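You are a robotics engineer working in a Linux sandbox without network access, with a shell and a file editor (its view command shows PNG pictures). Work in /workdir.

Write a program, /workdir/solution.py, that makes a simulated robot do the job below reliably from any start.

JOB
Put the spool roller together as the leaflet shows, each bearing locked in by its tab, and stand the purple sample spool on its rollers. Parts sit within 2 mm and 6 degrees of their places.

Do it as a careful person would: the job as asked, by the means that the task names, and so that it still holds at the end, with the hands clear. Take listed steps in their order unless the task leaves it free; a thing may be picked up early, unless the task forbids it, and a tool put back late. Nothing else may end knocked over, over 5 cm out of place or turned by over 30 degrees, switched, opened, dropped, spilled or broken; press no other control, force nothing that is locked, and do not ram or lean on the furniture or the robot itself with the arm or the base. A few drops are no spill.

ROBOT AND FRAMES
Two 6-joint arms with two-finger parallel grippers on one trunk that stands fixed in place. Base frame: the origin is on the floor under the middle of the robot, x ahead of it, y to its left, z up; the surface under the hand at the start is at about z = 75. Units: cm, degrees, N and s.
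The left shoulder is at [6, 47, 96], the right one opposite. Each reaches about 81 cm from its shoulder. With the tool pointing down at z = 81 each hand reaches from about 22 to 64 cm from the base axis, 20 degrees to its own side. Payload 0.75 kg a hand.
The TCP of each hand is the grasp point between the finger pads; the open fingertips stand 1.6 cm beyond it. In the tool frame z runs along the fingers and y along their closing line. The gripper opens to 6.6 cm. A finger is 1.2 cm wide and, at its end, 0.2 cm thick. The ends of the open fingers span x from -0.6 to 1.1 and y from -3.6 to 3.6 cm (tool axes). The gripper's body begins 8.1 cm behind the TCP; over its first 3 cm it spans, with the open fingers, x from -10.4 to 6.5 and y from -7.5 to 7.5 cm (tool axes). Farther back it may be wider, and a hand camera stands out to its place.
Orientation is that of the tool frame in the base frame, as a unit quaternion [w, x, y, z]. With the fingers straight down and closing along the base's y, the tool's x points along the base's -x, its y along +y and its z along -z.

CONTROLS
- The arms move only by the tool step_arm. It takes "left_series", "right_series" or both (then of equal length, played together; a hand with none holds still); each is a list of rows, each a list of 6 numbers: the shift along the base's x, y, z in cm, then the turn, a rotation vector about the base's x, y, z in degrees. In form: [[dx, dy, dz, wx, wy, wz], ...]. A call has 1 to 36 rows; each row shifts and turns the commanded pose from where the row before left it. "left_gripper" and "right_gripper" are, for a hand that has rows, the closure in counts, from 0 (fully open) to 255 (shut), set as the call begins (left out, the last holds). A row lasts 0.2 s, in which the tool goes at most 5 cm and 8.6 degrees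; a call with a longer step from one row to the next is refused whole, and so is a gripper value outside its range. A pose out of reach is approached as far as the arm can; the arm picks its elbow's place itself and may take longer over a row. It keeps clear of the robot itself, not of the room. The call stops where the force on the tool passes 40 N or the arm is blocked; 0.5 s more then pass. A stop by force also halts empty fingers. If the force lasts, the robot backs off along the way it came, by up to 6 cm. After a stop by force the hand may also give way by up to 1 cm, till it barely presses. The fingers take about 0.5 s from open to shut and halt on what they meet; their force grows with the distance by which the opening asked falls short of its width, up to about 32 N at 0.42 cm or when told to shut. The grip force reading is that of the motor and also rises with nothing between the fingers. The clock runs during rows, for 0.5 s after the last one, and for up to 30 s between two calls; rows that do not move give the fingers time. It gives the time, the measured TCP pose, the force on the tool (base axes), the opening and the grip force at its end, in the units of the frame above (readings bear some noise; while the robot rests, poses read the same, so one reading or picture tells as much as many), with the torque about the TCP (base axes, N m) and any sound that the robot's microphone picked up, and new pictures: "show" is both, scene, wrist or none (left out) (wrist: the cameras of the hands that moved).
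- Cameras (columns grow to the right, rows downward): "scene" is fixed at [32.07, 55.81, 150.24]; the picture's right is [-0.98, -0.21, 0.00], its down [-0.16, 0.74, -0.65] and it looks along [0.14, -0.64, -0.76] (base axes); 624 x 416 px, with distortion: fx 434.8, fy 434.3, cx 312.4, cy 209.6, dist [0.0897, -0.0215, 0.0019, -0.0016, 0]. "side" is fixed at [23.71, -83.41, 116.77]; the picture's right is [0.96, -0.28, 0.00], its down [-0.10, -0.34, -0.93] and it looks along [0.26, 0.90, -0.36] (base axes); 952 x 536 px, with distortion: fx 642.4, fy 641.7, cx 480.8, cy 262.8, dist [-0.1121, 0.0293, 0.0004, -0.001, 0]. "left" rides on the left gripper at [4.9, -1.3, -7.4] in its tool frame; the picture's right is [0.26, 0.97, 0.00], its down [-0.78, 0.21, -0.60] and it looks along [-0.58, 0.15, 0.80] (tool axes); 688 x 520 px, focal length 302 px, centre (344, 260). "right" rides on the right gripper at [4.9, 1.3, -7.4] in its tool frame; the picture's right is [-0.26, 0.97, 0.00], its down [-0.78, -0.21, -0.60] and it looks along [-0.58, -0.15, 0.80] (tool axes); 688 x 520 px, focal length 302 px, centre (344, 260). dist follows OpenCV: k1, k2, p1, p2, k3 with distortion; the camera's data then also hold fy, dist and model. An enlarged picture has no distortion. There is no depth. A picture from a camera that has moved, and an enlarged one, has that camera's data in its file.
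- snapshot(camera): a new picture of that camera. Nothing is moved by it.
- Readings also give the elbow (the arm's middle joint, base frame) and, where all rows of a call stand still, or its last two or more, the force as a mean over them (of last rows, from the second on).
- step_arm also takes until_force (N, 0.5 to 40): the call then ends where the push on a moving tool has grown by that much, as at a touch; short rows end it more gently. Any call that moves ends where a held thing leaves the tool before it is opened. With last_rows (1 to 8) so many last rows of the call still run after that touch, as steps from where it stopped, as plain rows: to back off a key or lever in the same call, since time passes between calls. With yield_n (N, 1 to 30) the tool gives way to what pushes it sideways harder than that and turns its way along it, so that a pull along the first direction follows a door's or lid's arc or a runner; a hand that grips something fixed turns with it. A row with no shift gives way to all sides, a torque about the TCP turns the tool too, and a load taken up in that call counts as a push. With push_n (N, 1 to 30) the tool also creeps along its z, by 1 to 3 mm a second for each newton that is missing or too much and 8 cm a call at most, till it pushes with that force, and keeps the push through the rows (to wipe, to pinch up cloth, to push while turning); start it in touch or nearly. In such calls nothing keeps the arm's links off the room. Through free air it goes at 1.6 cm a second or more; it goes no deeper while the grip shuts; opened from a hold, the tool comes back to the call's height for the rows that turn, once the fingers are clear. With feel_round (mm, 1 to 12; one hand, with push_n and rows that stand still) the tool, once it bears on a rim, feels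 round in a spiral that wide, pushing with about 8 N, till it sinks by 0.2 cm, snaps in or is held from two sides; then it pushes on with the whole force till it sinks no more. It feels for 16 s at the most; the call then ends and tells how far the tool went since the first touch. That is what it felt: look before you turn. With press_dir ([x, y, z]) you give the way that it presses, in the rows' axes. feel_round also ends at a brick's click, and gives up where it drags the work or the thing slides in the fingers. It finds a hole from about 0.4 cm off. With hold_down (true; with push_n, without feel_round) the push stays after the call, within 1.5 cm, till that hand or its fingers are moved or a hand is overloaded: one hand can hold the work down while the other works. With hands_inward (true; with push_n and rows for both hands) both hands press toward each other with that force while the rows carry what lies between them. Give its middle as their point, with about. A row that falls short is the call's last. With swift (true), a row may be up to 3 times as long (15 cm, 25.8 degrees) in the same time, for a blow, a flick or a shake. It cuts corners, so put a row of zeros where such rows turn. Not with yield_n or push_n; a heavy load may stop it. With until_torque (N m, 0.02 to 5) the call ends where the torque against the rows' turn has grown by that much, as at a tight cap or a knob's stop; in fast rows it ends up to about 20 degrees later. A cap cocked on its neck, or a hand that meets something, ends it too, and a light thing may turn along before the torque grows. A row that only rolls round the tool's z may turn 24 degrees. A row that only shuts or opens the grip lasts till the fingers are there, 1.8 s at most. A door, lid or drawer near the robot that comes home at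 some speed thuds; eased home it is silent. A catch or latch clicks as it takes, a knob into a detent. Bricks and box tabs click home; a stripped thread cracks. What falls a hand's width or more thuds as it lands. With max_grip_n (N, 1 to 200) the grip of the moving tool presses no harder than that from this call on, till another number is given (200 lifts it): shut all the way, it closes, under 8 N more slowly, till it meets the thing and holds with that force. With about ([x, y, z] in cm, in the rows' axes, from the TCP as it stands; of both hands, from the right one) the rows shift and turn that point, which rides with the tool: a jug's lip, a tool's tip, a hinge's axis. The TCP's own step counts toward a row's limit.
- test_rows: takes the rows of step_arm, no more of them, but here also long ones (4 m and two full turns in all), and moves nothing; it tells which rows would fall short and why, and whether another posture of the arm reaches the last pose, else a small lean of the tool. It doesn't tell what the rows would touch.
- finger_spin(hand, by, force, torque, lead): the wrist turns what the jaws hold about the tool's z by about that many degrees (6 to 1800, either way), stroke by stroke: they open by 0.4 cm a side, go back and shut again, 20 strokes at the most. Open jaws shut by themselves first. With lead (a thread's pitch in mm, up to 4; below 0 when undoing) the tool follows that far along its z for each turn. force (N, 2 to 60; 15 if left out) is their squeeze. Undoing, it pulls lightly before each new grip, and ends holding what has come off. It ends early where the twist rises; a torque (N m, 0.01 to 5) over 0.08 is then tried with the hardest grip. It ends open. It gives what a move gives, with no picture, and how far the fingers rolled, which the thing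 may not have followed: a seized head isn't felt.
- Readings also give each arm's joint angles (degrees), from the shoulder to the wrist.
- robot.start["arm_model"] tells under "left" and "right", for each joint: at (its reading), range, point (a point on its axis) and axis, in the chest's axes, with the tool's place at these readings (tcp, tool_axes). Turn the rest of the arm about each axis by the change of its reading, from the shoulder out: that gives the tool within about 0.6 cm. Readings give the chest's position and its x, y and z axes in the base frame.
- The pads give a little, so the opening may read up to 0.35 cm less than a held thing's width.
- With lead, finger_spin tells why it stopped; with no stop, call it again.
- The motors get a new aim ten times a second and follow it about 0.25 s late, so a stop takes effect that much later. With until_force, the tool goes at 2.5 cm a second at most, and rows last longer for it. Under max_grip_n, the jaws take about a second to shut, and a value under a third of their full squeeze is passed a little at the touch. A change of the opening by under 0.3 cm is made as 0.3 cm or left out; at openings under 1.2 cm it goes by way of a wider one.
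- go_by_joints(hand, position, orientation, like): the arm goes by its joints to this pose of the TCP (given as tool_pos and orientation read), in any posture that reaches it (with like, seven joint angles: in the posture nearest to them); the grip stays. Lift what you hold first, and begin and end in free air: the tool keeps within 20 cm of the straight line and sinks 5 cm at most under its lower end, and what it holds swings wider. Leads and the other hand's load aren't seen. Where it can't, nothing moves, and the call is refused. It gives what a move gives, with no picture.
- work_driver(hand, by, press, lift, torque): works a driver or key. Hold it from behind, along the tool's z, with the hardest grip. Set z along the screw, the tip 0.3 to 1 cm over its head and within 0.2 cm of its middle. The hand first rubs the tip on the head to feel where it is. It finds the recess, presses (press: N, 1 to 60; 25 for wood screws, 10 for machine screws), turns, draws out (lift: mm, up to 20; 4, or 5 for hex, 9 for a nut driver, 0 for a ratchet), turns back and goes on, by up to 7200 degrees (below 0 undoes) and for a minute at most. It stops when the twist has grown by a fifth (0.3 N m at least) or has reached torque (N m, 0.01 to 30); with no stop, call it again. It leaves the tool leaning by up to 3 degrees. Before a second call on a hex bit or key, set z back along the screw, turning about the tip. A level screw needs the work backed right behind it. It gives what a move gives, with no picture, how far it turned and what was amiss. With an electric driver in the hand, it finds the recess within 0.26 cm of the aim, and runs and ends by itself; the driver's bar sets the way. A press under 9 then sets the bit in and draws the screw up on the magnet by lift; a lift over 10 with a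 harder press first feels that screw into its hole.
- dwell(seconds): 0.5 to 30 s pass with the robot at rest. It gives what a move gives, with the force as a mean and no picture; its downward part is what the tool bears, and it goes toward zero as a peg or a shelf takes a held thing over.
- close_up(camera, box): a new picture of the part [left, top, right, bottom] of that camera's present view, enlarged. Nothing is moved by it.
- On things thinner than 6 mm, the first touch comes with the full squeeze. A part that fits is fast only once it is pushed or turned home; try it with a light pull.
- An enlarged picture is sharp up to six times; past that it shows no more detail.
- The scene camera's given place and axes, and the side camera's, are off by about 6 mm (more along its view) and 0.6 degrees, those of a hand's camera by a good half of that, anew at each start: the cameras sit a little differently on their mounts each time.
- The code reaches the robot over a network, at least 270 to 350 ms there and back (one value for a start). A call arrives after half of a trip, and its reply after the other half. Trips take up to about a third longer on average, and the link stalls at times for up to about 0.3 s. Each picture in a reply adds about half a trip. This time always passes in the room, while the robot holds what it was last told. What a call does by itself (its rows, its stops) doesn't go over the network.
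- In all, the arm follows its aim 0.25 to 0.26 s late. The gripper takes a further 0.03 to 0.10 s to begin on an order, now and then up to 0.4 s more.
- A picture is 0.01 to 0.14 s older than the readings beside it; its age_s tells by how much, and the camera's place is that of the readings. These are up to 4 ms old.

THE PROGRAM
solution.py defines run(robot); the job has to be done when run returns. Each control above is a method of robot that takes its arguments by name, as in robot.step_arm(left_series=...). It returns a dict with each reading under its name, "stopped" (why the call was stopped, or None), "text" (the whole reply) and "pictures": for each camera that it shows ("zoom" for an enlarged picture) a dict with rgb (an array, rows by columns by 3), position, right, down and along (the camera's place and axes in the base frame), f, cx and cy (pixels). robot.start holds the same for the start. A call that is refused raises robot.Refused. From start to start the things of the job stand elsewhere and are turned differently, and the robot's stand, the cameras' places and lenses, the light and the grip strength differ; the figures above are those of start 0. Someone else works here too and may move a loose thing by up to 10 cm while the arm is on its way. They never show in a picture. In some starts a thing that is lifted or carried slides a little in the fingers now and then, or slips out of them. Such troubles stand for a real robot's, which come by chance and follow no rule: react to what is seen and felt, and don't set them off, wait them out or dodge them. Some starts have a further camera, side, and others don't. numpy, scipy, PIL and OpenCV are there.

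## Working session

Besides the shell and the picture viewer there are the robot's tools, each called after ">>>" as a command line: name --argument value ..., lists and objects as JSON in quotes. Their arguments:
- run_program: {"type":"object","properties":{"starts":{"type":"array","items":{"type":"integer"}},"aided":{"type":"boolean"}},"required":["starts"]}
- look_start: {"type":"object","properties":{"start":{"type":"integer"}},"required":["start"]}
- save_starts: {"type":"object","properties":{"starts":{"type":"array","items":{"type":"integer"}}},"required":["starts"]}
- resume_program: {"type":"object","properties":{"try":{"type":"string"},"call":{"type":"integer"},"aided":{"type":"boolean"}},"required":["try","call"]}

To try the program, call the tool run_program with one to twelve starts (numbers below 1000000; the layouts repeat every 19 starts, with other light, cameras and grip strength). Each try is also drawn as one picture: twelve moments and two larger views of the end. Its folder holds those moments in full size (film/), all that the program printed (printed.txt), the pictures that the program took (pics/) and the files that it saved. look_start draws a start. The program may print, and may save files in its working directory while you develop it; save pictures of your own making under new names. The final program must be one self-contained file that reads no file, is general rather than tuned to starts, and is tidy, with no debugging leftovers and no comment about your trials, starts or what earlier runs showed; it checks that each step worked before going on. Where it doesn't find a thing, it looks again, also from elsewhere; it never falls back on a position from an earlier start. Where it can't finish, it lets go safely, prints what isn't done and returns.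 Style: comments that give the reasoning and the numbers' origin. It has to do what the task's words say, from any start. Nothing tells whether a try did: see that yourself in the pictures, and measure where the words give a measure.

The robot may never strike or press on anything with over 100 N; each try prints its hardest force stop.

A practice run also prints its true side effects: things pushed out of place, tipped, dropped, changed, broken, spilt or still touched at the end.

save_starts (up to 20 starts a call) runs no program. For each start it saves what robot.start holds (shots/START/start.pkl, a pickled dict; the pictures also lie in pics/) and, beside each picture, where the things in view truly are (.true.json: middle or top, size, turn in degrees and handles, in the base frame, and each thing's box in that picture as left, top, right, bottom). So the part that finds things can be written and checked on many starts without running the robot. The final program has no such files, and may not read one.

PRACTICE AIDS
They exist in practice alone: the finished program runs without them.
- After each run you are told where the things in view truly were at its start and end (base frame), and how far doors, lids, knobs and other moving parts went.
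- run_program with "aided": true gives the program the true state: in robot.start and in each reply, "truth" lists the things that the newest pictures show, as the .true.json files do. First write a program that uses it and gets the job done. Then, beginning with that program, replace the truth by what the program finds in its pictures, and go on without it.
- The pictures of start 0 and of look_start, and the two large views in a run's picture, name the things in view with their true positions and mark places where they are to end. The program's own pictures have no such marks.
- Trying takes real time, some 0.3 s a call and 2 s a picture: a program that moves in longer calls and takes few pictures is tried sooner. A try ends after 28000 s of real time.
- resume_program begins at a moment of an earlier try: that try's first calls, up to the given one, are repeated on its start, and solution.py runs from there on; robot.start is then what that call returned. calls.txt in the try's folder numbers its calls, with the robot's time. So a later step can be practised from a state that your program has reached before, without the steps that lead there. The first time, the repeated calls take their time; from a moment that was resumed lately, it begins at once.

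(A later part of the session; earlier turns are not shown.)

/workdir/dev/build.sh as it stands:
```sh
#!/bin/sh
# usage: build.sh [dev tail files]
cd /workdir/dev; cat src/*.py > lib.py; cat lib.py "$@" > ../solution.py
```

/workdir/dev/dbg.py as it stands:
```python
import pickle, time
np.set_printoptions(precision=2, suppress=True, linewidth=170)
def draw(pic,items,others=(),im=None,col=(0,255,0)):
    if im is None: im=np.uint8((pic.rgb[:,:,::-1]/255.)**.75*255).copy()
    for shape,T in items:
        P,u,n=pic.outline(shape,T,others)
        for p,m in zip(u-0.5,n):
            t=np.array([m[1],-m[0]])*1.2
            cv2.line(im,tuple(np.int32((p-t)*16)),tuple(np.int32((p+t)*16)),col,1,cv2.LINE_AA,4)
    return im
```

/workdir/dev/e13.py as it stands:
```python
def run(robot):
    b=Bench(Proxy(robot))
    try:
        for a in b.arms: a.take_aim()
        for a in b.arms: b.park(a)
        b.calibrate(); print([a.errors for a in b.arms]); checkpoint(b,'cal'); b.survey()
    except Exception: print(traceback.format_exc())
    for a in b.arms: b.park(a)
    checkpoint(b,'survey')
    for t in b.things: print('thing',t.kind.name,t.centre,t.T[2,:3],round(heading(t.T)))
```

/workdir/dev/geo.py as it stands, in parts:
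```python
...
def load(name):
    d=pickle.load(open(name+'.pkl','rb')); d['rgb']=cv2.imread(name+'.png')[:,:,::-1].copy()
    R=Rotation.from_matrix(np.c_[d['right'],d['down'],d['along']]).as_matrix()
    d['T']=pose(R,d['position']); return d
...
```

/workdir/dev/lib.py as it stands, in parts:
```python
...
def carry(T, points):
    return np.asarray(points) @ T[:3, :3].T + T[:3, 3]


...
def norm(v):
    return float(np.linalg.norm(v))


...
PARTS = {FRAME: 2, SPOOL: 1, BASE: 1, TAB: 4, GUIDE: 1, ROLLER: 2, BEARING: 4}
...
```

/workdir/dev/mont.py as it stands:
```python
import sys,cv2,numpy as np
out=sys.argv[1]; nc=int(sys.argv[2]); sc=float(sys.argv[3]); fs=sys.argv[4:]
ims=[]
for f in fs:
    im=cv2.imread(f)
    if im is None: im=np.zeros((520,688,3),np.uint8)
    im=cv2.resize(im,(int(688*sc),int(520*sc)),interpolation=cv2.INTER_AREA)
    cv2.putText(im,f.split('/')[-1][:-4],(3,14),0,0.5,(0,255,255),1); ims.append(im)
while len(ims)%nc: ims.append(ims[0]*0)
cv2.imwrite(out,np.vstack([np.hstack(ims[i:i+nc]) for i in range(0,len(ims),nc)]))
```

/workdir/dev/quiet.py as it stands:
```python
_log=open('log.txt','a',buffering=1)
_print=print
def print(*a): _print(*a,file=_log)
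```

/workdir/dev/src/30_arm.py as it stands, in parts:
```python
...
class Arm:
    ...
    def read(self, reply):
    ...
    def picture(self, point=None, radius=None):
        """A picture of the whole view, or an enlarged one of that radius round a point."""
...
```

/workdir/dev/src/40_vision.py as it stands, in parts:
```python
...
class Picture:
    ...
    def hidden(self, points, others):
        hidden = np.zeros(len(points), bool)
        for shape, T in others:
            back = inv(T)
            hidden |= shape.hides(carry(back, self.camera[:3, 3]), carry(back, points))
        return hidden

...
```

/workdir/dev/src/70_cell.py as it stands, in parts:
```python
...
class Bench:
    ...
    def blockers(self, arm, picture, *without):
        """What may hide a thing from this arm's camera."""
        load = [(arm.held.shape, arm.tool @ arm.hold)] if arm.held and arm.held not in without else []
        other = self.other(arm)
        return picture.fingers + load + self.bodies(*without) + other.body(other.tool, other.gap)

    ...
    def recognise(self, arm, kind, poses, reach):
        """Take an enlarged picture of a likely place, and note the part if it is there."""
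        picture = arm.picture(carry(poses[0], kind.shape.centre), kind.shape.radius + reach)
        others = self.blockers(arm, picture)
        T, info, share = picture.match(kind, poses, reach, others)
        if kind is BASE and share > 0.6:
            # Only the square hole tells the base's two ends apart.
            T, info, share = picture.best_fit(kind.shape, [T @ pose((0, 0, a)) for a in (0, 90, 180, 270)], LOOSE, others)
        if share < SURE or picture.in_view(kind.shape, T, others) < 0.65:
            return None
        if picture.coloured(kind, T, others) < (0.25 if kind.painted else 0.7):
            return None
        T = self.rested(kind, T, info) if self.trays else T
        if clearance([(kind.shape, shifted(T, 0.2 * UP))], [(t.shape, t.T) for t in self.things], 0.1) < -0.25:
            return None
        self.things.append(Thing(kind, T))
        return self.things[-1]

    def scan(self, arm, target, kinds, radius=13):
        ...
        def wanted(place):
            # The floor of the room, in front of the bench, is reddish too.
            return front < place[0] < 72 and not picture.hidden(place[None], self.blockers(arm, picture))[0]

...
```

```bash
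cd /workdir/runs/016_start1; python3 ../../dev/mont.py /tmp/m.png 4 0.5 p007* p008* p009* p013* p016* p024* p031* p032* p036* p039* p046* p052*
```

```text
(no output)
```

View /tmp/m.png

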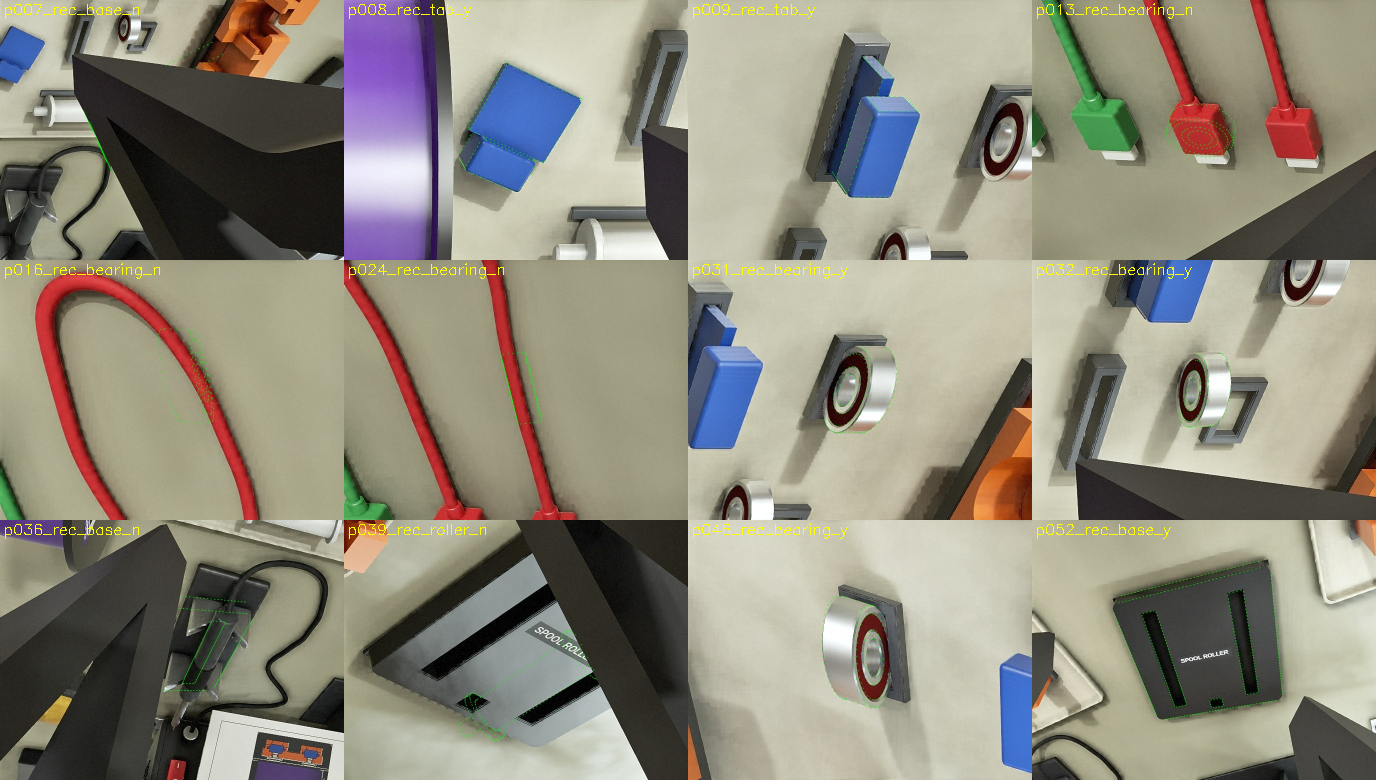

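```bash
cd /workdir; cat > dev/cmp.py <<'E'
import pickle,sys,glob,re,numpy as np
sys.path.insert(0,'/workdir/dev')
from lib import *
t=pickle.load(open('/workdir/dev/truth.pkl','rb'))
N={'roller base':'base','side frame':'frame','roller':'roller','small bearing':'bearing','locking tab':'tab','filament guide':'guide','sample spool':'spool'}
K={k.name:k for k in PARTS}
for d in sys.argv[1:]:
    s=int(d.rstrip('/').split('start')[-1]); cp=pickle.load(open(d+'/cp_survey.pkl','rb'))
    out=[];ds=[]
    for k,T,_ in cp['things']:
        c=carry(T,K[k].shape.centre)
        best=min((x for x in t[s%19] if N.get(x['name'])==k),key=lambda x:np.linalg.norm(np.array(x['centre'])-c))
        ds.append(c-best['centre']); out.append(k)
    ds=np.array(ds); m=np.median(ds,0)
    print(d,len(out),'n',cp['n'],'offset',m.round(2),'odd',[(k,(x-m).round(1).tolist()) for k,x in zip(out,ds) if np.linalg.norm(x-m)>.45])
E
cd dev; python3 cmp.py ../runs/016_*; python3 - <<'E'
import pickle
t=pickle.load(open('/workdir/dev/truth.pkl','rb'))
for x in t[4]: print(x)
E
```

```text
../runs/016_start1 15 n 122 offset [-0.6   0.09 -0.02] odd []
../runs/016_start4 15 n 114 offset [-0.08  0.09 -0.01] odd []
{'name': 'roller base', 'centre': [45.2, -7.2, 75.7], 'size': [13.0, 13.2, 1.4], 'yaw': 81.0, 'tilt': 0, 'foot_top_z': [75.0, 76.4], 'box': [72, 72, 228, 170]}
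{'name': 'side frame', 'centre': [45.9, 6.6, 77.9], 'size': [2.5, 10.4, 5.0], 'yaw': 93.0, 'tilt': 0, 'foot_top_z': [75.4, 80.4], 'box': [256, 166, 296, 273]}
{'name': 'roller', 'centre': [51.7, 15.3, 76.7], 'size': [8.3, 2.6, 2.6], 'yaw': -87.0, 'tilt': 0, 'foot_top_z': [75.4, 77.9], 'box': [306, 260, 371, 288]}
{'name': 'small bearing', 'centre': [40.7, 11.7, 76.5], 'size': [0.7, 2.2, 2.2], 'yaw': -87.0, 'tilt': 1, 'foot_top_z': [75.4, 77.6], 'box': [331, 173, 342, 195]}
{'name': 'locking tab', 'centre': [39.9, 16.5, 77.2], 'size': [1.2, 3.0, 3.6], 'yaw': -87.0, 'tilt': 0, 'foot_top_z': [75.4, 79.0], 'box': [375, 175, 393, 209]}
{'name': 'small bearing', 'centre': [45.7, 12.0, 76.5], 'size': [0.7, 2.2, 2.2], 'yaw': -87.0, 'tilt': 1, 'foot_top_z': [75.4, 77.6], 'box': [321, 215, 331, 235]}
{'name': 'locking tab', 'centre': [45.4, 16.8, 77.2], 'size': [1.2, 3.0, 3.6], 'yaw': -87.0, 'tilt': 0, 'foot_top_z': [75.4, 79.0], 'box': [360, 221, 376, 254]}
{'name': 'side frame', 'centre': [48.1, -25.0, 77.9], 'size': [2.5, 10.4, 5.0], 'yaw': -93.0, 'tilt': 0, 'foot_top_z': [75.4, 80.4]}
{'name': 'roller', 'centre': [55.9, -32.1, 76.7], 'size': [8.3, 2.6, 2.6], 'yaw': -83.0, 'tilt': 39, 'foot_top_z': [74.9, 78.5]}
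{'name': 'small bearing', 'centre': [42.8, -30.1, 76.5], 'size': [0.7, 2.2, 2.2], 'yaw': -93.0, 'tilt': 1, 'foot_top_z': [75.4, 77.6]}
{'name': 'locking tab', 'centre': [41.5, -38.6, 75.9], 'size': [1.2, 3.0, 3.6], 'yaw': -63.0, 'tilt': 79, 'foot_top_z': [74.9, 76.8]}
{'name': 'small bearing', 'centre': [49.7, -33.0, 76.5], 'size': [0.7, 2.2, 2.2], 'yaw': -144.0, 'tilt': 4, 'foot_top_z': [75.3, 77.7]}
{'name': 'locking tab', 'centre': [46.3, -39.2, 75.9], 'size': [1.2, 3.0, 3.6], 'yaw': 132.0, 'tilt': 79, 'foot_top_z': [74.9, 76.8]}
{'name': 'filament guide', 'centre': [44.9, 27.0, 77.7], 'size': [2.0, 1.0, 4.6], 'yaw': -87.0, 'tilt': 0, 'foot_top_z': [75.4, 80.0]}
{'name': 'sample spool', 'centre': [47.0, -46.1, 82.0], 'size': [5.0, 13.2, 13.2], 'yaw': -93.0, 'tilt': 1, 'foot_top_z': [75.3, 88.7]}
{'name': 'spool tray', 'centre': [47.4, -37.3, 75.6], 'size': [33.0, 20.0, 1.3], 'yaw': -93.0, 'tilt': 0, 'foot_top_z': [75.0, 76.3], 'box': [0, 131, 11, 174]}
```

```bash
cd /workdir/runs/016_start4; python3 ../../dev/mont.py /tmp/m.png 4 0.5 p025* p026* p028* p034* p033* p021* p014* p019*; cat printed.txt | head; tail -5 calls.txt
```

```text
110 228.7 s step_arm
111 229.0 s close_up
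112 230.9 s close_up
113 234.9 s step_arm
114 238.2 s step_arm
```

View /tmp/m.png

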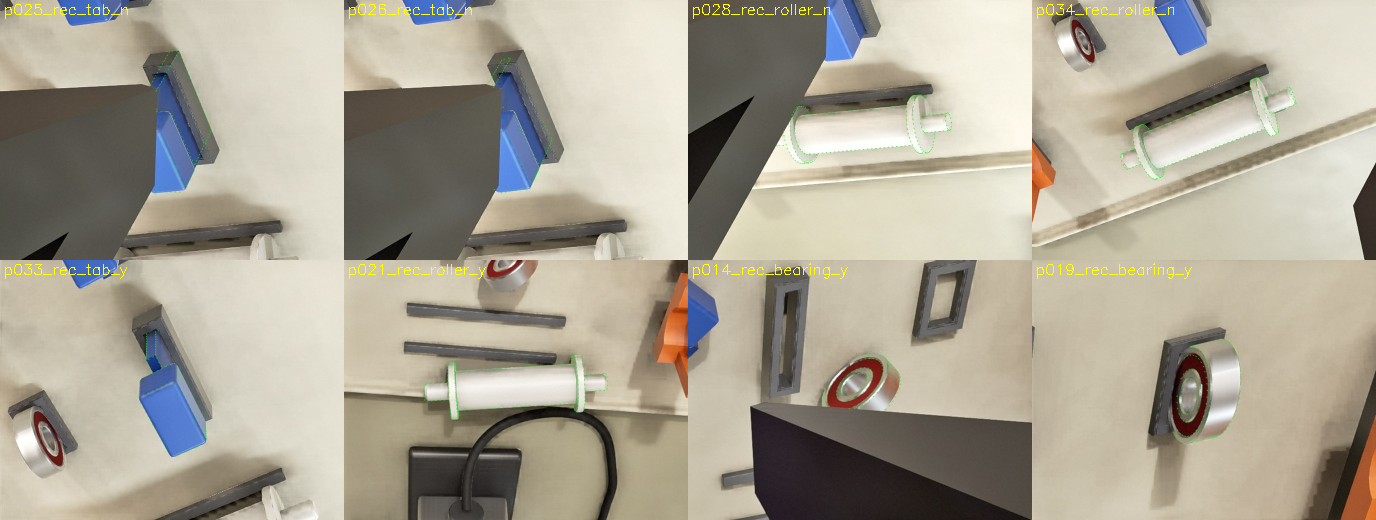

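```bash
cd /workdir/dev; cat olddev.py x.py
```

```text
# ---- dev helpers
class Proxy:
    def __init__(s,robot): s.r=robot; s.start=robot.start; s.Refused=robot.Refused; s.n=0
    def __getattr__(s,k):
        f=getattr(s.r,k)
        def g(**a):
            s.n+=1; return f(**a)
        return g
KINDS={k.name:k for k in (FRAME,ROLLER,BEARING,TAB,GUIDE,SPOOL,BASE)}
MOVES=[]
_play=Arm.play
def play(self,aims,gap=None,**o):
    q0=self.q.copy(); a0=self.aim.copy()
    try: _play(self,aims,gap,**o)
    finally: MOVES.append((self.name,a0,np.array(aims),q0,self.q.copy(),self.reply['t'],self.force))
Arm.play=play
NP=[0]
def keep(name,pic,items=(),others=()):
    NP[0]+=1; n=f'p{NP[0]:03d}_{name}'
    cv2.imwrite(n+'.jpg',draw(pic,items,others),[1,90]); return n
def savepic(name,pic,**extra):
    cv2.imwrite(name+'.png',pic.rgb[:,:,::-1]); pickle.dump(dict(f=pic.f,cx=pic.centre[0],cy=pic.centre[1],camera=pic.camera,fingers=[T for _,T in pic.fingers],**extra),open(name+'.pkl','wb'))
def checkpoint(cell,name,**extra):
    pickle.dump(dict(n=cell.arms[0].robot.n,arms=[dict(errors=a.errors,aim=a.aim,sag=a.sag,drawn=a.drawn_mount,held=cell.things.index(a.held) if a.held else None,hold=getattr(a,'hold',None)) for a in cell.arms],
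        things=[(t.kind.name,t.T,t.cov) for t in cell.things],trays=cell.trays,extra=extra),open(f'cp_{name}.pkl','wb'))
    pickle.dump(MOVES,open('moves.pkl','wb')); print('CHECKPOINT',name,'call',cell.arms[0].robot.n)
def restore(robot,path):
    d=pickle.load(open(path,'rb')); robot.n=d['n']
    pics={a:dict(right=(1,0,0),down=(0,1,0),along=(0,0,1),position=(0,0,0)) for a in('left','right')}
    robot.start=dict(robot.start,pictures=pics); cell=Cell(robot)
    cell.things=[Thing(KINDS[k],T,c) for k,T,c in d['things']]; set_trays(cell,d['trays'])
    for a,s in zip(cell.arms,d['arms']):
        a.drawn_mount=s['drawn']; a.set_errors(s['errors']); a.aim=s['aim']; a.sag=s['sag']; a.hold=s['hold']; a.held=None if s['held'] is None else cell.things[s['held']]
    return cell,d['extra']
def set_trays(cell,trays):
    cell.trays=trays; cell.fixtures=[(s,W@pose(at=(x*side,y,0))) for W,side in zip(trays,(1,-1)) for s,x,y in FIXTURES+[GUIDE_HOLDER if side>0 else SPOOL_RAILS]]
def from_truth(t):
    n=t['name']; c=np.array(t['centre'],float); y=t['yaw']
    if n=='side frame': return FRAME,pose((0,0,y-90),(*c[:2],75.4))@pose(at=(0,-.67,0))
    if n=='roller base': return BASE,pose((0,0,y+90),(*c[:2],75))
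    if n=='roller': return ROLLER,pose((0,0,y+90),c)
    if n=='small bearing': return BEARING,pose((0,0,y+90),c)
    if n=='sample spool': return SPOOL,pose((0,0,y+90),c)
    if n=='filament guide': return GUIDE,pose((0,0,y+90),(*c[:2],75.4))
    if n=='locking tab': return TAB,pose((0,0,y+90),(*c[:2],75.4))
def calibrate(cell,truth):
    arms=cell.arms; cal=Calibration(arms)
    for arm in arms: arm.take_aim()
    for arm in arms: cell.park(arm)
    fr=sorted([t for t in truth if t['name']=='side frame'],key=lambda t:-t['centre'][1]); trays=[]
    for arm,t in zip(arms,fr):
        s=arm.side; W=from_truth(t)[1]; mark=None; n=0
        out=math.atan2(*(W[:2,3]-arm.shoulder[:2])[::-1])/RAD
        for dy,pitch,dist in ((0,10,24),(-50,0,19),(-100,20,26),(-75,-15,22),(-30,35,24),(20,-10,30),(70,5,22),(120,-10,20)):
            for k in (0,8,16,24,-8,-16,-24):
                T=cell.view_pose(arm,carry(W,FRAME.shape.centre),out+s*dy,pitch+k,dist)
                if arm.room(T)>2 and T[2,3]>(84 if s>0 else 86): break
            else: continue
            arm.follow([arm.joints_for(T)],speed=4,rest=3)
            pic=arm.picture(carry(W,FRAME.shape.centre),8 if n<2 else 6.3)
            S=pic.search(FRAME,[nudge(W,np.array([0,0,0,0,0,y])) for y in ((-8,-4,0,4,8) if n<2 else (0,))],3.5 if n<2 else 1.5,keep=1)[0]
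            for reach in (10,5):
                S,info,share=pic.fit(FRAME.shape,S,spread([1,1,1,4,4,4]),pic.fingers+[(FRAME_HOLDER,S)],reach=reach)
            if mark is None: mark=cal.add_mark(S,TRAY_FLOOR)
            cal.add_view(arm,mark,pic.camera,S,info,spread([.015,.015,.015,.08,.08,.08])); mis=cal.solve(); W=cal.marks[mark][0]; n+=1
        for gap in (3.0,6.6):
            arm.grip(gap); pic=arm.picture(carry(arm.tool,(0.3,0,0.6)),max(2.4,gap/2*.75+1))
            T,info,share=pic.fit(fingertips_shape(arm.gap),arm.tool,spread([.15,.15,.15,.4,.4,.4]),reach=12)
            print('fingers',round(share,2),apart(T,arm.tool))
            if share>.8: cal.add_view(arm,None,pic.camera,T,info,spread([.01,.01,.03,.4,.4,.4])); mis=cal.solve()
        print(mis,arm.errors); cell.park(arm)
    set_trays(cell,[m[0] for m in cal.marks])
    for t in truth:
        r=from_truth(t)
        if r: cell.things.append(Thing(r[0],r[1],spread([.5,.5,.05,1,1,3])))
    # carry each arm's drift from the truth over to the things on its side
    for th in cell.things:
        k=0 if th.T[1,3]>(fr[0]['centre'][1]+fr[1]['centre'][1])/2-3 else 1
        th.T=cell.trays[k]@inv(from_truth(fr[k])[1])@th.T
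def nearest(cell,kind,side):
    return sorted([t for t in cell.things if t.kind is kind],key=lambda t:-side*t.T[1,3])
def seek(cell,arm,thing,name='seek',reach=1.5):
    pic=arm.picture(thing.centre,thing.shape.radius+reach)
    oth=cell.blockers(arm,pic,thing)
    S=pic.search(thing.kind,[nudge(thing.T,np.array([0,0,0,0,0,y])) for y in (-4,0,4)],reach,oth,keep=1)[0]
    d=apart(S,thing.T); thing.T=S; thing.cov=spread([.15,.15,.05,1,1,3]); sh=cell.look(arm,thing,picture=pic)
    print(name,thing.kind.name,'search',d,'fit',apart(thing.T,S),round(sh,2),keep(name,pic,[(thing.shape,thing.T)],oth))
def relook(cell,arm,thing,name='look',**k):
    T0=thing.T; pic=arm.picture(thing.centre,thing.shape.radius+.6); sh=cell.look(arm,thing,picture=pic,**k)
    print(name,thing.kind.name,apart(thing.T,T0),round(sh,2),'sd',np.sqrt(np.diag(thing.cov)),keep(name,pic,[(thing.shape,thing.T)],cell.blockers(arm,pic,thing)))
def inhand(cell,arm,name='hand',sig=(.15,.04,.15,2,5,2)):
    th=arm.held; T0=arm.tool@arm.hold; pic=arm.picture(carry(T0,th.shape.centre),th.shape.radius+.5); T0=arm.tool@arm.hold
    T,info,sh=pic.fit(th.shape,T0,spread(sig,T0,arm.tool@pose(at=(PAD_X,0,1.3))),pic.fingers,reach=12)
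    H=inv(arm.tool)@T; print(name,apart(H,arm.hold),round(sh,2),keep(name,pic,[(th.shape,T)],pic.fingers)); arm.hold=H; th.T=T
def pick(cell,arm,thing,G,width,slack=1.0,lift=3.0):
    cell.travel(arm,back_off(thing.T@G,7),gap=OPEN); seek(cell,arm,thing); relook(cell,arm,thing)
    T=thing.T@G; print('clear',clearance(arm.body(T,width+slack),cell.bodies()),clearance(arm.body(T,width+.2),cell.bodies()),'room',arm.room(T))
    arm.move(back_off(T,1.8),gap=width+slack); arm.settle(back_off(T,1.8),.08); arm.move(T,speed=1); arm.settle(T,.06)
    e=apart(arm.tool,T); arm.grip(0,4); print('at',e,'shut',apart(arm.tool,T),'gap',arm.gap,arm.reply[arm.name+'_grasp_force'])
    arm.held=thing; arm.hold=inv(G); arm.hold=inv(arm.tool)@thing.T
    arm.move(shifted(arm.tool,UP*lift),speed=.8); inhand(cell,arm)
def witness(cell,arm,point,r=3,name='wit'):
    pic=arm.picture(point,r); return keep(name,pic)
def where(arm,goal): return apart(inv(goal)@arm.tool@arm.hold,np.eye(4))
def release(cell,arm,gap,way=None,by=5):
    th=arm.held; th.T=arm.tool@arm.hold; th.cov=spread([.1,.1,.1,2,2,2]); arm.play([arm.q+arm.droop(arm.q)]*2); arm.grip(gap); arm.held=None
    arm.move(back_off(arm.tool,by) if way is None else shifted(arm.tool,way*by),speed=1.5)
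def sound(arm): 
    t=arm.reply['text']; return [l for l in t.split('\n') if any(w in l.lower() for w in ('click','sound','hear','thud','snap'))]
def about(pivot,turn,by=(0,0,0)): return pose(turn,np.add(pivot,by))@pose(at=-np.array(pivot,float))
def glide(arm,Ts,speed=.25,learn=0,rest=1):
    path=[];T0=arm.tool
    for T in Ts: path+=arm.line(T,T0); T0=T
    arm.follow(path,speed=speed,learn=learn,rest=rest)
def both(cell,aimss):
    o={}
    for arm,aims in zip(cell.arms,aimss):
        poses=[arm.links(q)[0] for q in [arm.aim]+list(aims)]; o[arm.name+'_series']=[apart(b,a).tolist() for a,b in zip(poses,poses[1:])]; arm.aim=np.array(aims[-1])
    r=cell.arms[0].robot.step_arm(**o)
    for arm in cell.arms: arm.read(r)
    if r['stopped']: print('STOPPED',r['stopped'])
def pressaim(arm,T,force,point):
    q=arm.joints_for(T); _,axes,points=arm.links(q); tq=np.cross(axes,point-points)@force
    return q+arm.droop(q)+tq/STIFFNESS+DEAD_BAND*np.clip(tq/STIFFNESS/DEAD_BAND,-1,1)
def pecks(cell,arm,ref,goal,rim,offsets):
    tool=lambda v: goal()@pose(at=v)@inv(arm.hold); pt=arm.hold[:3,3]; at=lambda: carry(inv(goal())@arm.tool,pt)
    for i,(x,y) in enumerate(offsets):
        if i%2==0:
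            arm.move(tool((0,0,rim+1.2))); inhand(cell,arm); relook(cell,arm,ref,drift=(.15,.15,.03,.5,.5,1))
        arm.move(tool((x,y,rim+.6)),speed=1); glide(arm,[tool((x,y,rim+.2))]); a=at()
        glide(arm,[tool((x,y,rim-.2))]); b=at(); glide(arm,[tool((x,y,rim-.6))]); c=at()
        print('peck',(x,y),a,b,c,'IN' if c[2]<rim-.35 else 'rim',arm.force)
        glide(arm,[tool((c[0],c[1],rim+.4))],.5)
    arm.move(tool((0,0,rim+1.2))); inhand(cell,arm); relook(cell,arm,ref,drift=(.15,.15,.03,.5,.5,1))
    for k in range(6):
        arm.move(tool((0,0,rim+.6)),speed=1); glide(arm,[tool((0,0,rim-.6))]); c=at(); print('final',c)
        if c[2]<rim-.35: break
    else: return
    glide(arm,[tool((0,0,0))],.5); print('down',at(),arm.force,sound(arm))
    for f in (3,8): arm.press(arm.tool,-UP*f,goal()[:3,3]); print('F',f,at(),arm.force,sound(arm))
```

```bash
cd /workdir/dev; cat e9.py e11.py e12.py; python3 - <<'E'
import pickle
t=pickle.load(open('/workdir/dev/truth.pkl','rb'))
for l in range(19):
    fr=[x for x in t[l] if x['name']=='side frame']
    b=[x for x in t[l] if x['name']=='roller base'][0]
    print(l,'base',b['centre'][:2],b['yaw'],'frames',[(x['centre'][:2],x['yaw']) for x in fr])
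E
```

```text
def run(robot):
    robot=Proxy(robot); cell,_=restore(robot,'/workdir/runs/011_start9/cp_hoverrollerleft.pkl')
    for a in cell.arms: a.sag*=0
    base=nearest(cell,BASE,1)[0]; fl,fr=nearest(cell,FRAME,1)
    for arm in cell.arms:
        s=arm.side; other=cell.arms[s>0]
        ro=arm.held or nearest(cell,ROLLER,s)[0]
        if s<0:
            if ro.T[1,1]<0: ro.T=ro.T@pose((0,0,180))
            cell.travel(other,cell.view_pose(other,base.centre+[0,0,3],60*s,40,40))
            pick(cell,arm,ro,grasp_pose(np.zeros(3),np.array([-s,0,0]),-UP,0.45),1.8,1.5)
        def goal():
            a=carry(fl.T,(-s*SEAT_X,0,SEAT_Z)); b=carry(fr.T,(s*SEAT_X,0,SEAT_Z)); y=unit(a-b); x=unit(np.cross(y,UP))
            return pose(np.array([x,y,np.cross(x,y)]).T,(a+b)/2)
        def tool(up,th=0,dy=0): return goal()@about((0,-3*s,0),(th*s,0,0),(0,dy*s,up))@inv(arm.hold)
        if s<0: cell.travel(arm,tool(5)); inhand(cell,arm); relook(cell,arm,fl)
        pt=carry(arm.hold,(0,-3*s,-1.3))
        arm.move(tool(3.3,9,.15)); arm.settle(tool(3.3,9,.15),.1,pt,3); print('over',where(arm,goal()))
        for a in ((2.3,9,.15),(2.3,9,-.15),(2.1,0,-.15),(1.0,0,-.05),(0,0,0)):
            glide(arm,[tool(*a)]); print(a,apart(arm.tool,tool(*a)),arm.force,sound(arm))
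        inhand(cell,arm)
        release(cell,arm,2.8,UP,6); relook(cell,arm,ro); relook(cell,arm,fl); relook(cell,arm,fr); relook(cell,arm,base); print('seated',apart(inv(goal())@ro.T,np.eye(4)))
        cell.travel(arm,cell.view_pose(arm,base.centre+[0,0,3],-60*s,40,40))
        checkpoint(cell,'roller'+arm.name)
    for arm,frame,cam in ((cell.arms[0],fl,1),(cell.arms[1],fr,1)):
        s=arm.side; other=cell.arms[s>0]
        be=[b for b in nearest(cell,BEARING,s)[:2]]; be=max(be,key=lambda b:b.T[0,3])
        if be.T[1,1]*s<0: be.T=be.T@pose((0,0,180))
        lean=25; ahead=np.array([0,-math.sin(lean*RAD),-math.cos(lean*RAD)])
        G=grasp_pose(np.array([0,.4,0]),np.array([cam,0,0.]),ahead,.35)
        seat=lambda y,up=0: frame.T@pose(at=(s*SEAT_X,y,SEAT_Z+up))
        cell.travel(other,cell.view_pose(other,seat(1)[:3,3]+[3,0,0],75*s,35,38))
        pick(cell,arm,be,G,2.2,1.2)
        tool=lambda y,up: seat(y,up)@inv(arm.hold)
        cell.travel(arm,tool(3,3)); inhand(cell,arm); relook(cell,arm,frame); print('clear',[round(clearance(arm.fingers(tool(y,0),2.5),cell.bodies()),2) for y in (1.3,1.4,1.5,1.6)])
        arm.move(tool(1.9,.5)); arm.settle(tool(1.9,.5),.1,tries=3); print('over',where(arm,seat(0)))
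        glide(arm,[tool(1.45,.2),tool(1.45,-.1)]); print('down',where(arm,seat(0)),arm.force); witness(cell,other,seat(1)[:3,3],4)
        inhand(cell,arm); release(cell,arm,3.0,None,3.5); relook(cell,arm,be); print('on cradle',apart(inv(seat(0))@be.T,np.eye(4)))
        checkpoint(cell,'cradle'+arm.name)
        lean=45; ahead=np.array([0,-math.sin(lean*RAD),-math.cos(lean*RAD)])
        P=grasp_pose(np.array([0,.35,0]),np.array([cam,0,0.]),ahead,0)@pose(at=(.5*cam,0,0))
        arm.move(seat(2.4,1.5)@P,gap=.8); relook(cell,arm,frame); arm.move(seat(1.9)@P); arm.settle(seat(1.9)@P,.1,tries=3)
        tip=lambda: carry(inv(seat(0))@arm.tool@inv(P),np.zeros(3))
        for y in (1.4,1.0,.6,.2):
            glide(arm,[seat(y)@P]); print(y,tip(),arm.force,sound(arm))
        witness(cell,other,seat(1)[:3,3],4); witness(cell,arm,seat(.5)[:3,3],2.5)
        for y in (-.1,-.4):
            glide(arm,[seat(y)@P]); print(y,tip(),arm.force,sound(arm))
        glide(arm,[seat(1.5,.3)@P,seat(3,2.5)@P],1.5); be.T=seat(.4); be.cov=spread([.05,.2,.05,2,2,2],be.T)
        relook(cell,arm,frame,drift=(.3,.3,.05,1,1,2)); be.T=seat(.3); relook(cell,arm,be); print('pushed',apart(inv(seat(0))@be.T,np.eye(4)))
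        cell.travel(arm,cell.view_pose(arm,base.centre+[0,0,3],-60*s,40,40))
        base.T=frame.T@inv(pose((0,0,90-90*s),(0,s*SLOT_Y,.53)))
        o=fr if s>0 else fl; o.T=base.T@pose((0,0,90+90*s),(0,-s*SLOT_Y,.53))
        checkpoint(cell,'bearing'+arm.name)
def run(robot):
    robot=Proxy(robot); cell,_=restore(robot,'/workdir/runs/013_start9/cp_prepush.pkl')
    base=nearest(cell,BASE,1)[0]; frames=nearest(cell,FRAME,1); bes=sorted([t for t in cell.things if t.kind is BEARING and t.T[2,3]>78],key=lambda t:-t.T[1,3])
    lean=48; ahead=np.array([0,-math.sin(lean*RAD),-math.cos(lean*RAD)]); cl=np.cross([1,0,0],ahead)
    seat=lambda k,y,up=0: frames[k].T@pose(at=((1-2*k)*SEAT_X,y,SEAT_Z+up))
    Ps=[]
    for k,arm in enumerate(cell.arms):
        c=[grasp_pose(np.array([0,.35+.1,-.11]),m*cl,ahead,0) for m in (1,-1)]; print([arm.room(seat(k,.2)@P) for P in c],[clearance(arm.fingers(seat(k,.15)@P,0),cell.bodies(*cell.things)+[(FRAME.shape,frames[k].T)]) for P in c])
        Ps.append(max(c,key=lambda P:-abs(arm.joints_for(seat(k,.2)@P)[5])))
    def lookb(k):
        arm=cell.arms[k]; relook(cell,arm,frames[k],drift=(.3,.3,.05,1,1,2)); be=bes[k]; pic=arm.picture(seat(k,.6)[:3,3],2.0); res=[]
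        for y in (.2,.45,.7,.95):
            T,info,sh=pic.fit(be.shape,seat(k,y),spread([.03,.15,.03,2,2,2],seat(k,y)),cell.blockers(arm,pic,be),reach=8); res.append((round(float(sh),2),round(float(carry(inv(seat(k,0)),T[:3,3])[1]),2),T))
        be.T=max(res,key=lambda r:r[0])[2]; print('bearing',[r[:2] for r in res],keep('be',pic,[(be.shape,be.T)],cell.blockers(arm,pic,be)))
    for k,arm in enumerate(cell.arms):
        arm.move(shifted(arm.tool,frames[k].T[:3,:3]@(0,2.5,2))); arm.move(seat(k,4,2.5)@Ps[k],gap=OPEN); lookb(k)
        arm.move(seat(k,2.5,1)@Ps[k],gap=0); arm.move(seat(k,1.3)@Ps[k]); arm.settle(seat(k,1.3)@Ps[k],.1,tries=3)
    checkpoint(cell,'prepush')
    tip=lambda k: carry(inv(seat(k,0))@cell.arms[k].tool@inv(Ps[k]),np.zeros(3))
    def go(goals): both(cell,[[a.aim+(g-a.aim)*min(1,(i+1)/3) for i in range(4)] for a,g in zip(cell.arms,goals)])
    off=np.zeros((2,3))
    for y,f in ((.9,0),(.6,0),(.4,0),(.2,0),(.1,0),(0,0),(0,1),(0,2),(0,4),(0,6),(0,9),(0,12)):
        goals=[]
        for k,arm in enumerate(cell.arms):
            T=seat(k,y)@pose(at=off[k])@Ps[k]; q=arm.joints_for(T); _,axes,points=arm.links(q); tq=np.cross(axes,seat(k,.5)[:3,3]-points)@(-f*frames[k].T[:3,1])
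            way=np.sign(arm.joints_for(seat(k,y-.5)@Ps[k])-arm.joints_for(seat(k,y)@Ps[k]))
            goals.append(q+arm.droop(q)+tq/STIFFNESS+DEAD_BAND*way)
        go(goals)
        print(y,f,tip(0),tip(1),'sum %.2f'%(tip(0)[1]+tip(1)[1]),cell.arms[0].force,cell.arms[1].force,sound(cell.arms[0]))
        for k in (0,1): off[k]-=tip(k)*[.8,0,.5]
        if (y,f) in((.2,0),(0,12)): [witness(cell,a,seat(k,.5)[:3,3],2.5) for k,a in enumerate(cell.arms)]
    go([a.q+a.droop(a.q) for a in cell.arms])
    print('eased',tip(0),tip(1))
    for k,arm in enumerate(cell.arms): arm.move(shifted(arm.tool,frames[k].T[:3,:3]@(0,1,.3)),speed=.5)
    for k,arm in enumerate(cell.arms): arm.move(seat(k,4,2.5)@Ps[k]); arm.grip(OPEN); lookb(k)
    checkpoint(cell,'pushed')
def run(robot):
    robot=Proxy(robot); cell,_=restore(robot,'/workdir/runs/014_start9/cp_pushed.pkl')
    base=nearest(cell,BASE,1)[0]; frames=nearest(cell,FRAME,1)
    base.T=frames[0].T@inv(pose(at=(0,SLOT_Y,.53)))
    for a in cell.arms: cell.park(a)
    offs=[(0,0),(0,.08),(0,-.08),(.08,0),(-.08,0),(0,.16),(0,-.16),(.16,0),(-.16,0),(.1,.1),(0,.25),(.25,0)]
    for k,arm in enumerate(cell.arms):
        s=arm.side; frame=frames[k]
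        tab=max(nearest(cell,TAB,s)[:2],key=lambda b:b.T[0,3])
        if tab.T[1,1]*s<0: tab.T=tab.T@pose((0,0,180))
        if k==0: G=grasp_pose(np.array([0,0,3.0]),np.array([0,1.,0]),-UP,.4); w=1.2
        else: G=grasp_pose(np.array([0,0,3.0]),np.array([1.,0,0]),np.array([0,-math.sin(.26),-math.cos(.26)]),.4); w=2.2
        pick(cell,arm,tab,G,w,1.2)
        goal=lambda: frame.T@pose(at=(s*SEAT_X,.75,2.8))
        cell.travel(arm,shifted(goal(),UP*3.5)@inv(arm.hold)); inhand(cell,arm); relook(cell,arm,frame)
        pecks(cell,arm,frame,goal,2.2,offs)
        release(cell,arm,w+1,None,4); relook(cell,arm,frame); relook(cell,arm,tab); print('seated',apart(inv(goal())@tab.T,np.eye(4)))
        cell.park(arm); checkpoint(cell,'tab'+arm.name)
    arm=cell.arms[0]; g=nearest(cell,GUIDE,1)[0]
    G=grasp_pose(np.array([0,0,3.6]),np.array([1.,0,0]),-UP,.9)
    pick(cell,arm,g,G,1.0,1.2)
    goal=lambda: base.T@pose(at=(HOLE_X,0,.53))
    cell.travel(arm,shifted(goal(),UP*6)@inv(arm.hold)); inhand(cell,arm); relook(cell,arm,base,drift=(.3,.3,.05,1,1,2)); checkpoint(cell,'guidehover')
    print('clear',clearance(arm.fingers(goal()@inv(arm.hold),1.6),cell.bodies()))
    pecks(cell,arm,base,goal,.9,offs)
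    release(cell,arm,1.8,None,4); relook(cell,arm,g); print('seated',apart(inv(goal())@g.T,np.eye(4)))
    cell.park(arm); checkpoint(cell,'guide')
0 base [52.6, -4.0] -78.0 frames [([47.2, 10.9], 91.0), ([46.5, -18.5], -93.0)]
1 base [55.2, 6.9] 79.0 frames [([45.3, 22.1], 88.0), ([46.4, -9.5], -86.0)]
2 base [62.9, -7.7] -74.0 frames [([49.7, 8.3], 90.0), ([52.9, -23.8], -93.0)]
3 base [36.0, -3.9] -88.0 frames [([32.6, 10.0], 94.0), ([31.8, -19.2], -90.0)]
4 base [45.2, -7.2] 81.0 frames [([45.9, 6.6], 93.0), ([48.1, -25.0], -93.0)]
5 base [41.5, -13.9] -107.0 frames [([43.7, 0.8], 89.0), ([41.0, -29.1], -87.0)]
6 base [52.9, -3.5] 178.0 frames [([46.8, 10.2], 89.0), ([46.8, -19.2], -90.0)]
7 base [50.1, -4.6] 72.0 frames [([51.7, 10.5], 95.0), ([51.8, -19.2], -90.0)]
8 base [43.4, -0.5] -92.0 frames [([34.6, 12.4], 91.0), ([36.8, -14.2], -90.0)]
9 base [35.3, -0.3] -85.0 frames [([32.7, 12.9], 88.0), ([32.0, -15.2], -91.0)]
10 base [52.9, -7.8] 165.0 frames [([48.6, 7.3], 90.0), ([46.8, -24.2], -90.0)]
11 base [55.5, 5.1] -163.0 frames [([45.4, 19.0], 90.0), ([46.8, -9.2], -90.0)]
12 base [35.7, -11.0] -100.0 frames [([30.8, 4.5], 91.0), ([33.1, -25.0], -93.0)]
13 base [51.1, 0.0] -95.0 frames [([47.4, 14.3], 89.0), ([47.5, -14.4], -91.0)]
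14 base [47.7, -10.5] -87.0 frames [([46.3, 6.7], 85.0), ([47.0, -23.4], -89.0)]
15 base [42.5, -10.0] -90.0 frames [([35.5, 3.7], 83.0), ([36.1, -23.8], -87.0)]
16 base [55.9, -4.4] -86.0 frames [([48.3, 9.0], 95.0), ([47.3, -19.0], -89.0)]
17 base [35.5, -9.6] -169.0 frames [([37.3, 5.9], 96.0), ([38.2, -25.0], -91.0)]
18 base [39.0, 0.0] -92.0 frames [([33.1, 14.8], 96.0), ([32.0, -14.8], -89.0)]
```

```bash
cd /workdir/dev; python3 - <<'E'
p='src/70_cell.py'; s=open(p).read()
s=s.replace("(0.25 if kind.painted else 0.7)","(0.25 if kind.painted else 0.55)")
s=s.replace("""            return front < place[0] < 72 and not picture.hidden(place[None], self.blockers(arm, picture))[0]""",
"""            return (front < place[0] and norm((place - target)[:2]) < radius
                    and not picture.hidden(place[None], self.blockers(arm, picture))[0])""")
open(p,'w').write(s)
E
./build.sh dbg.py quiet.py dev.py e13.py
```

```text
(no output)
```

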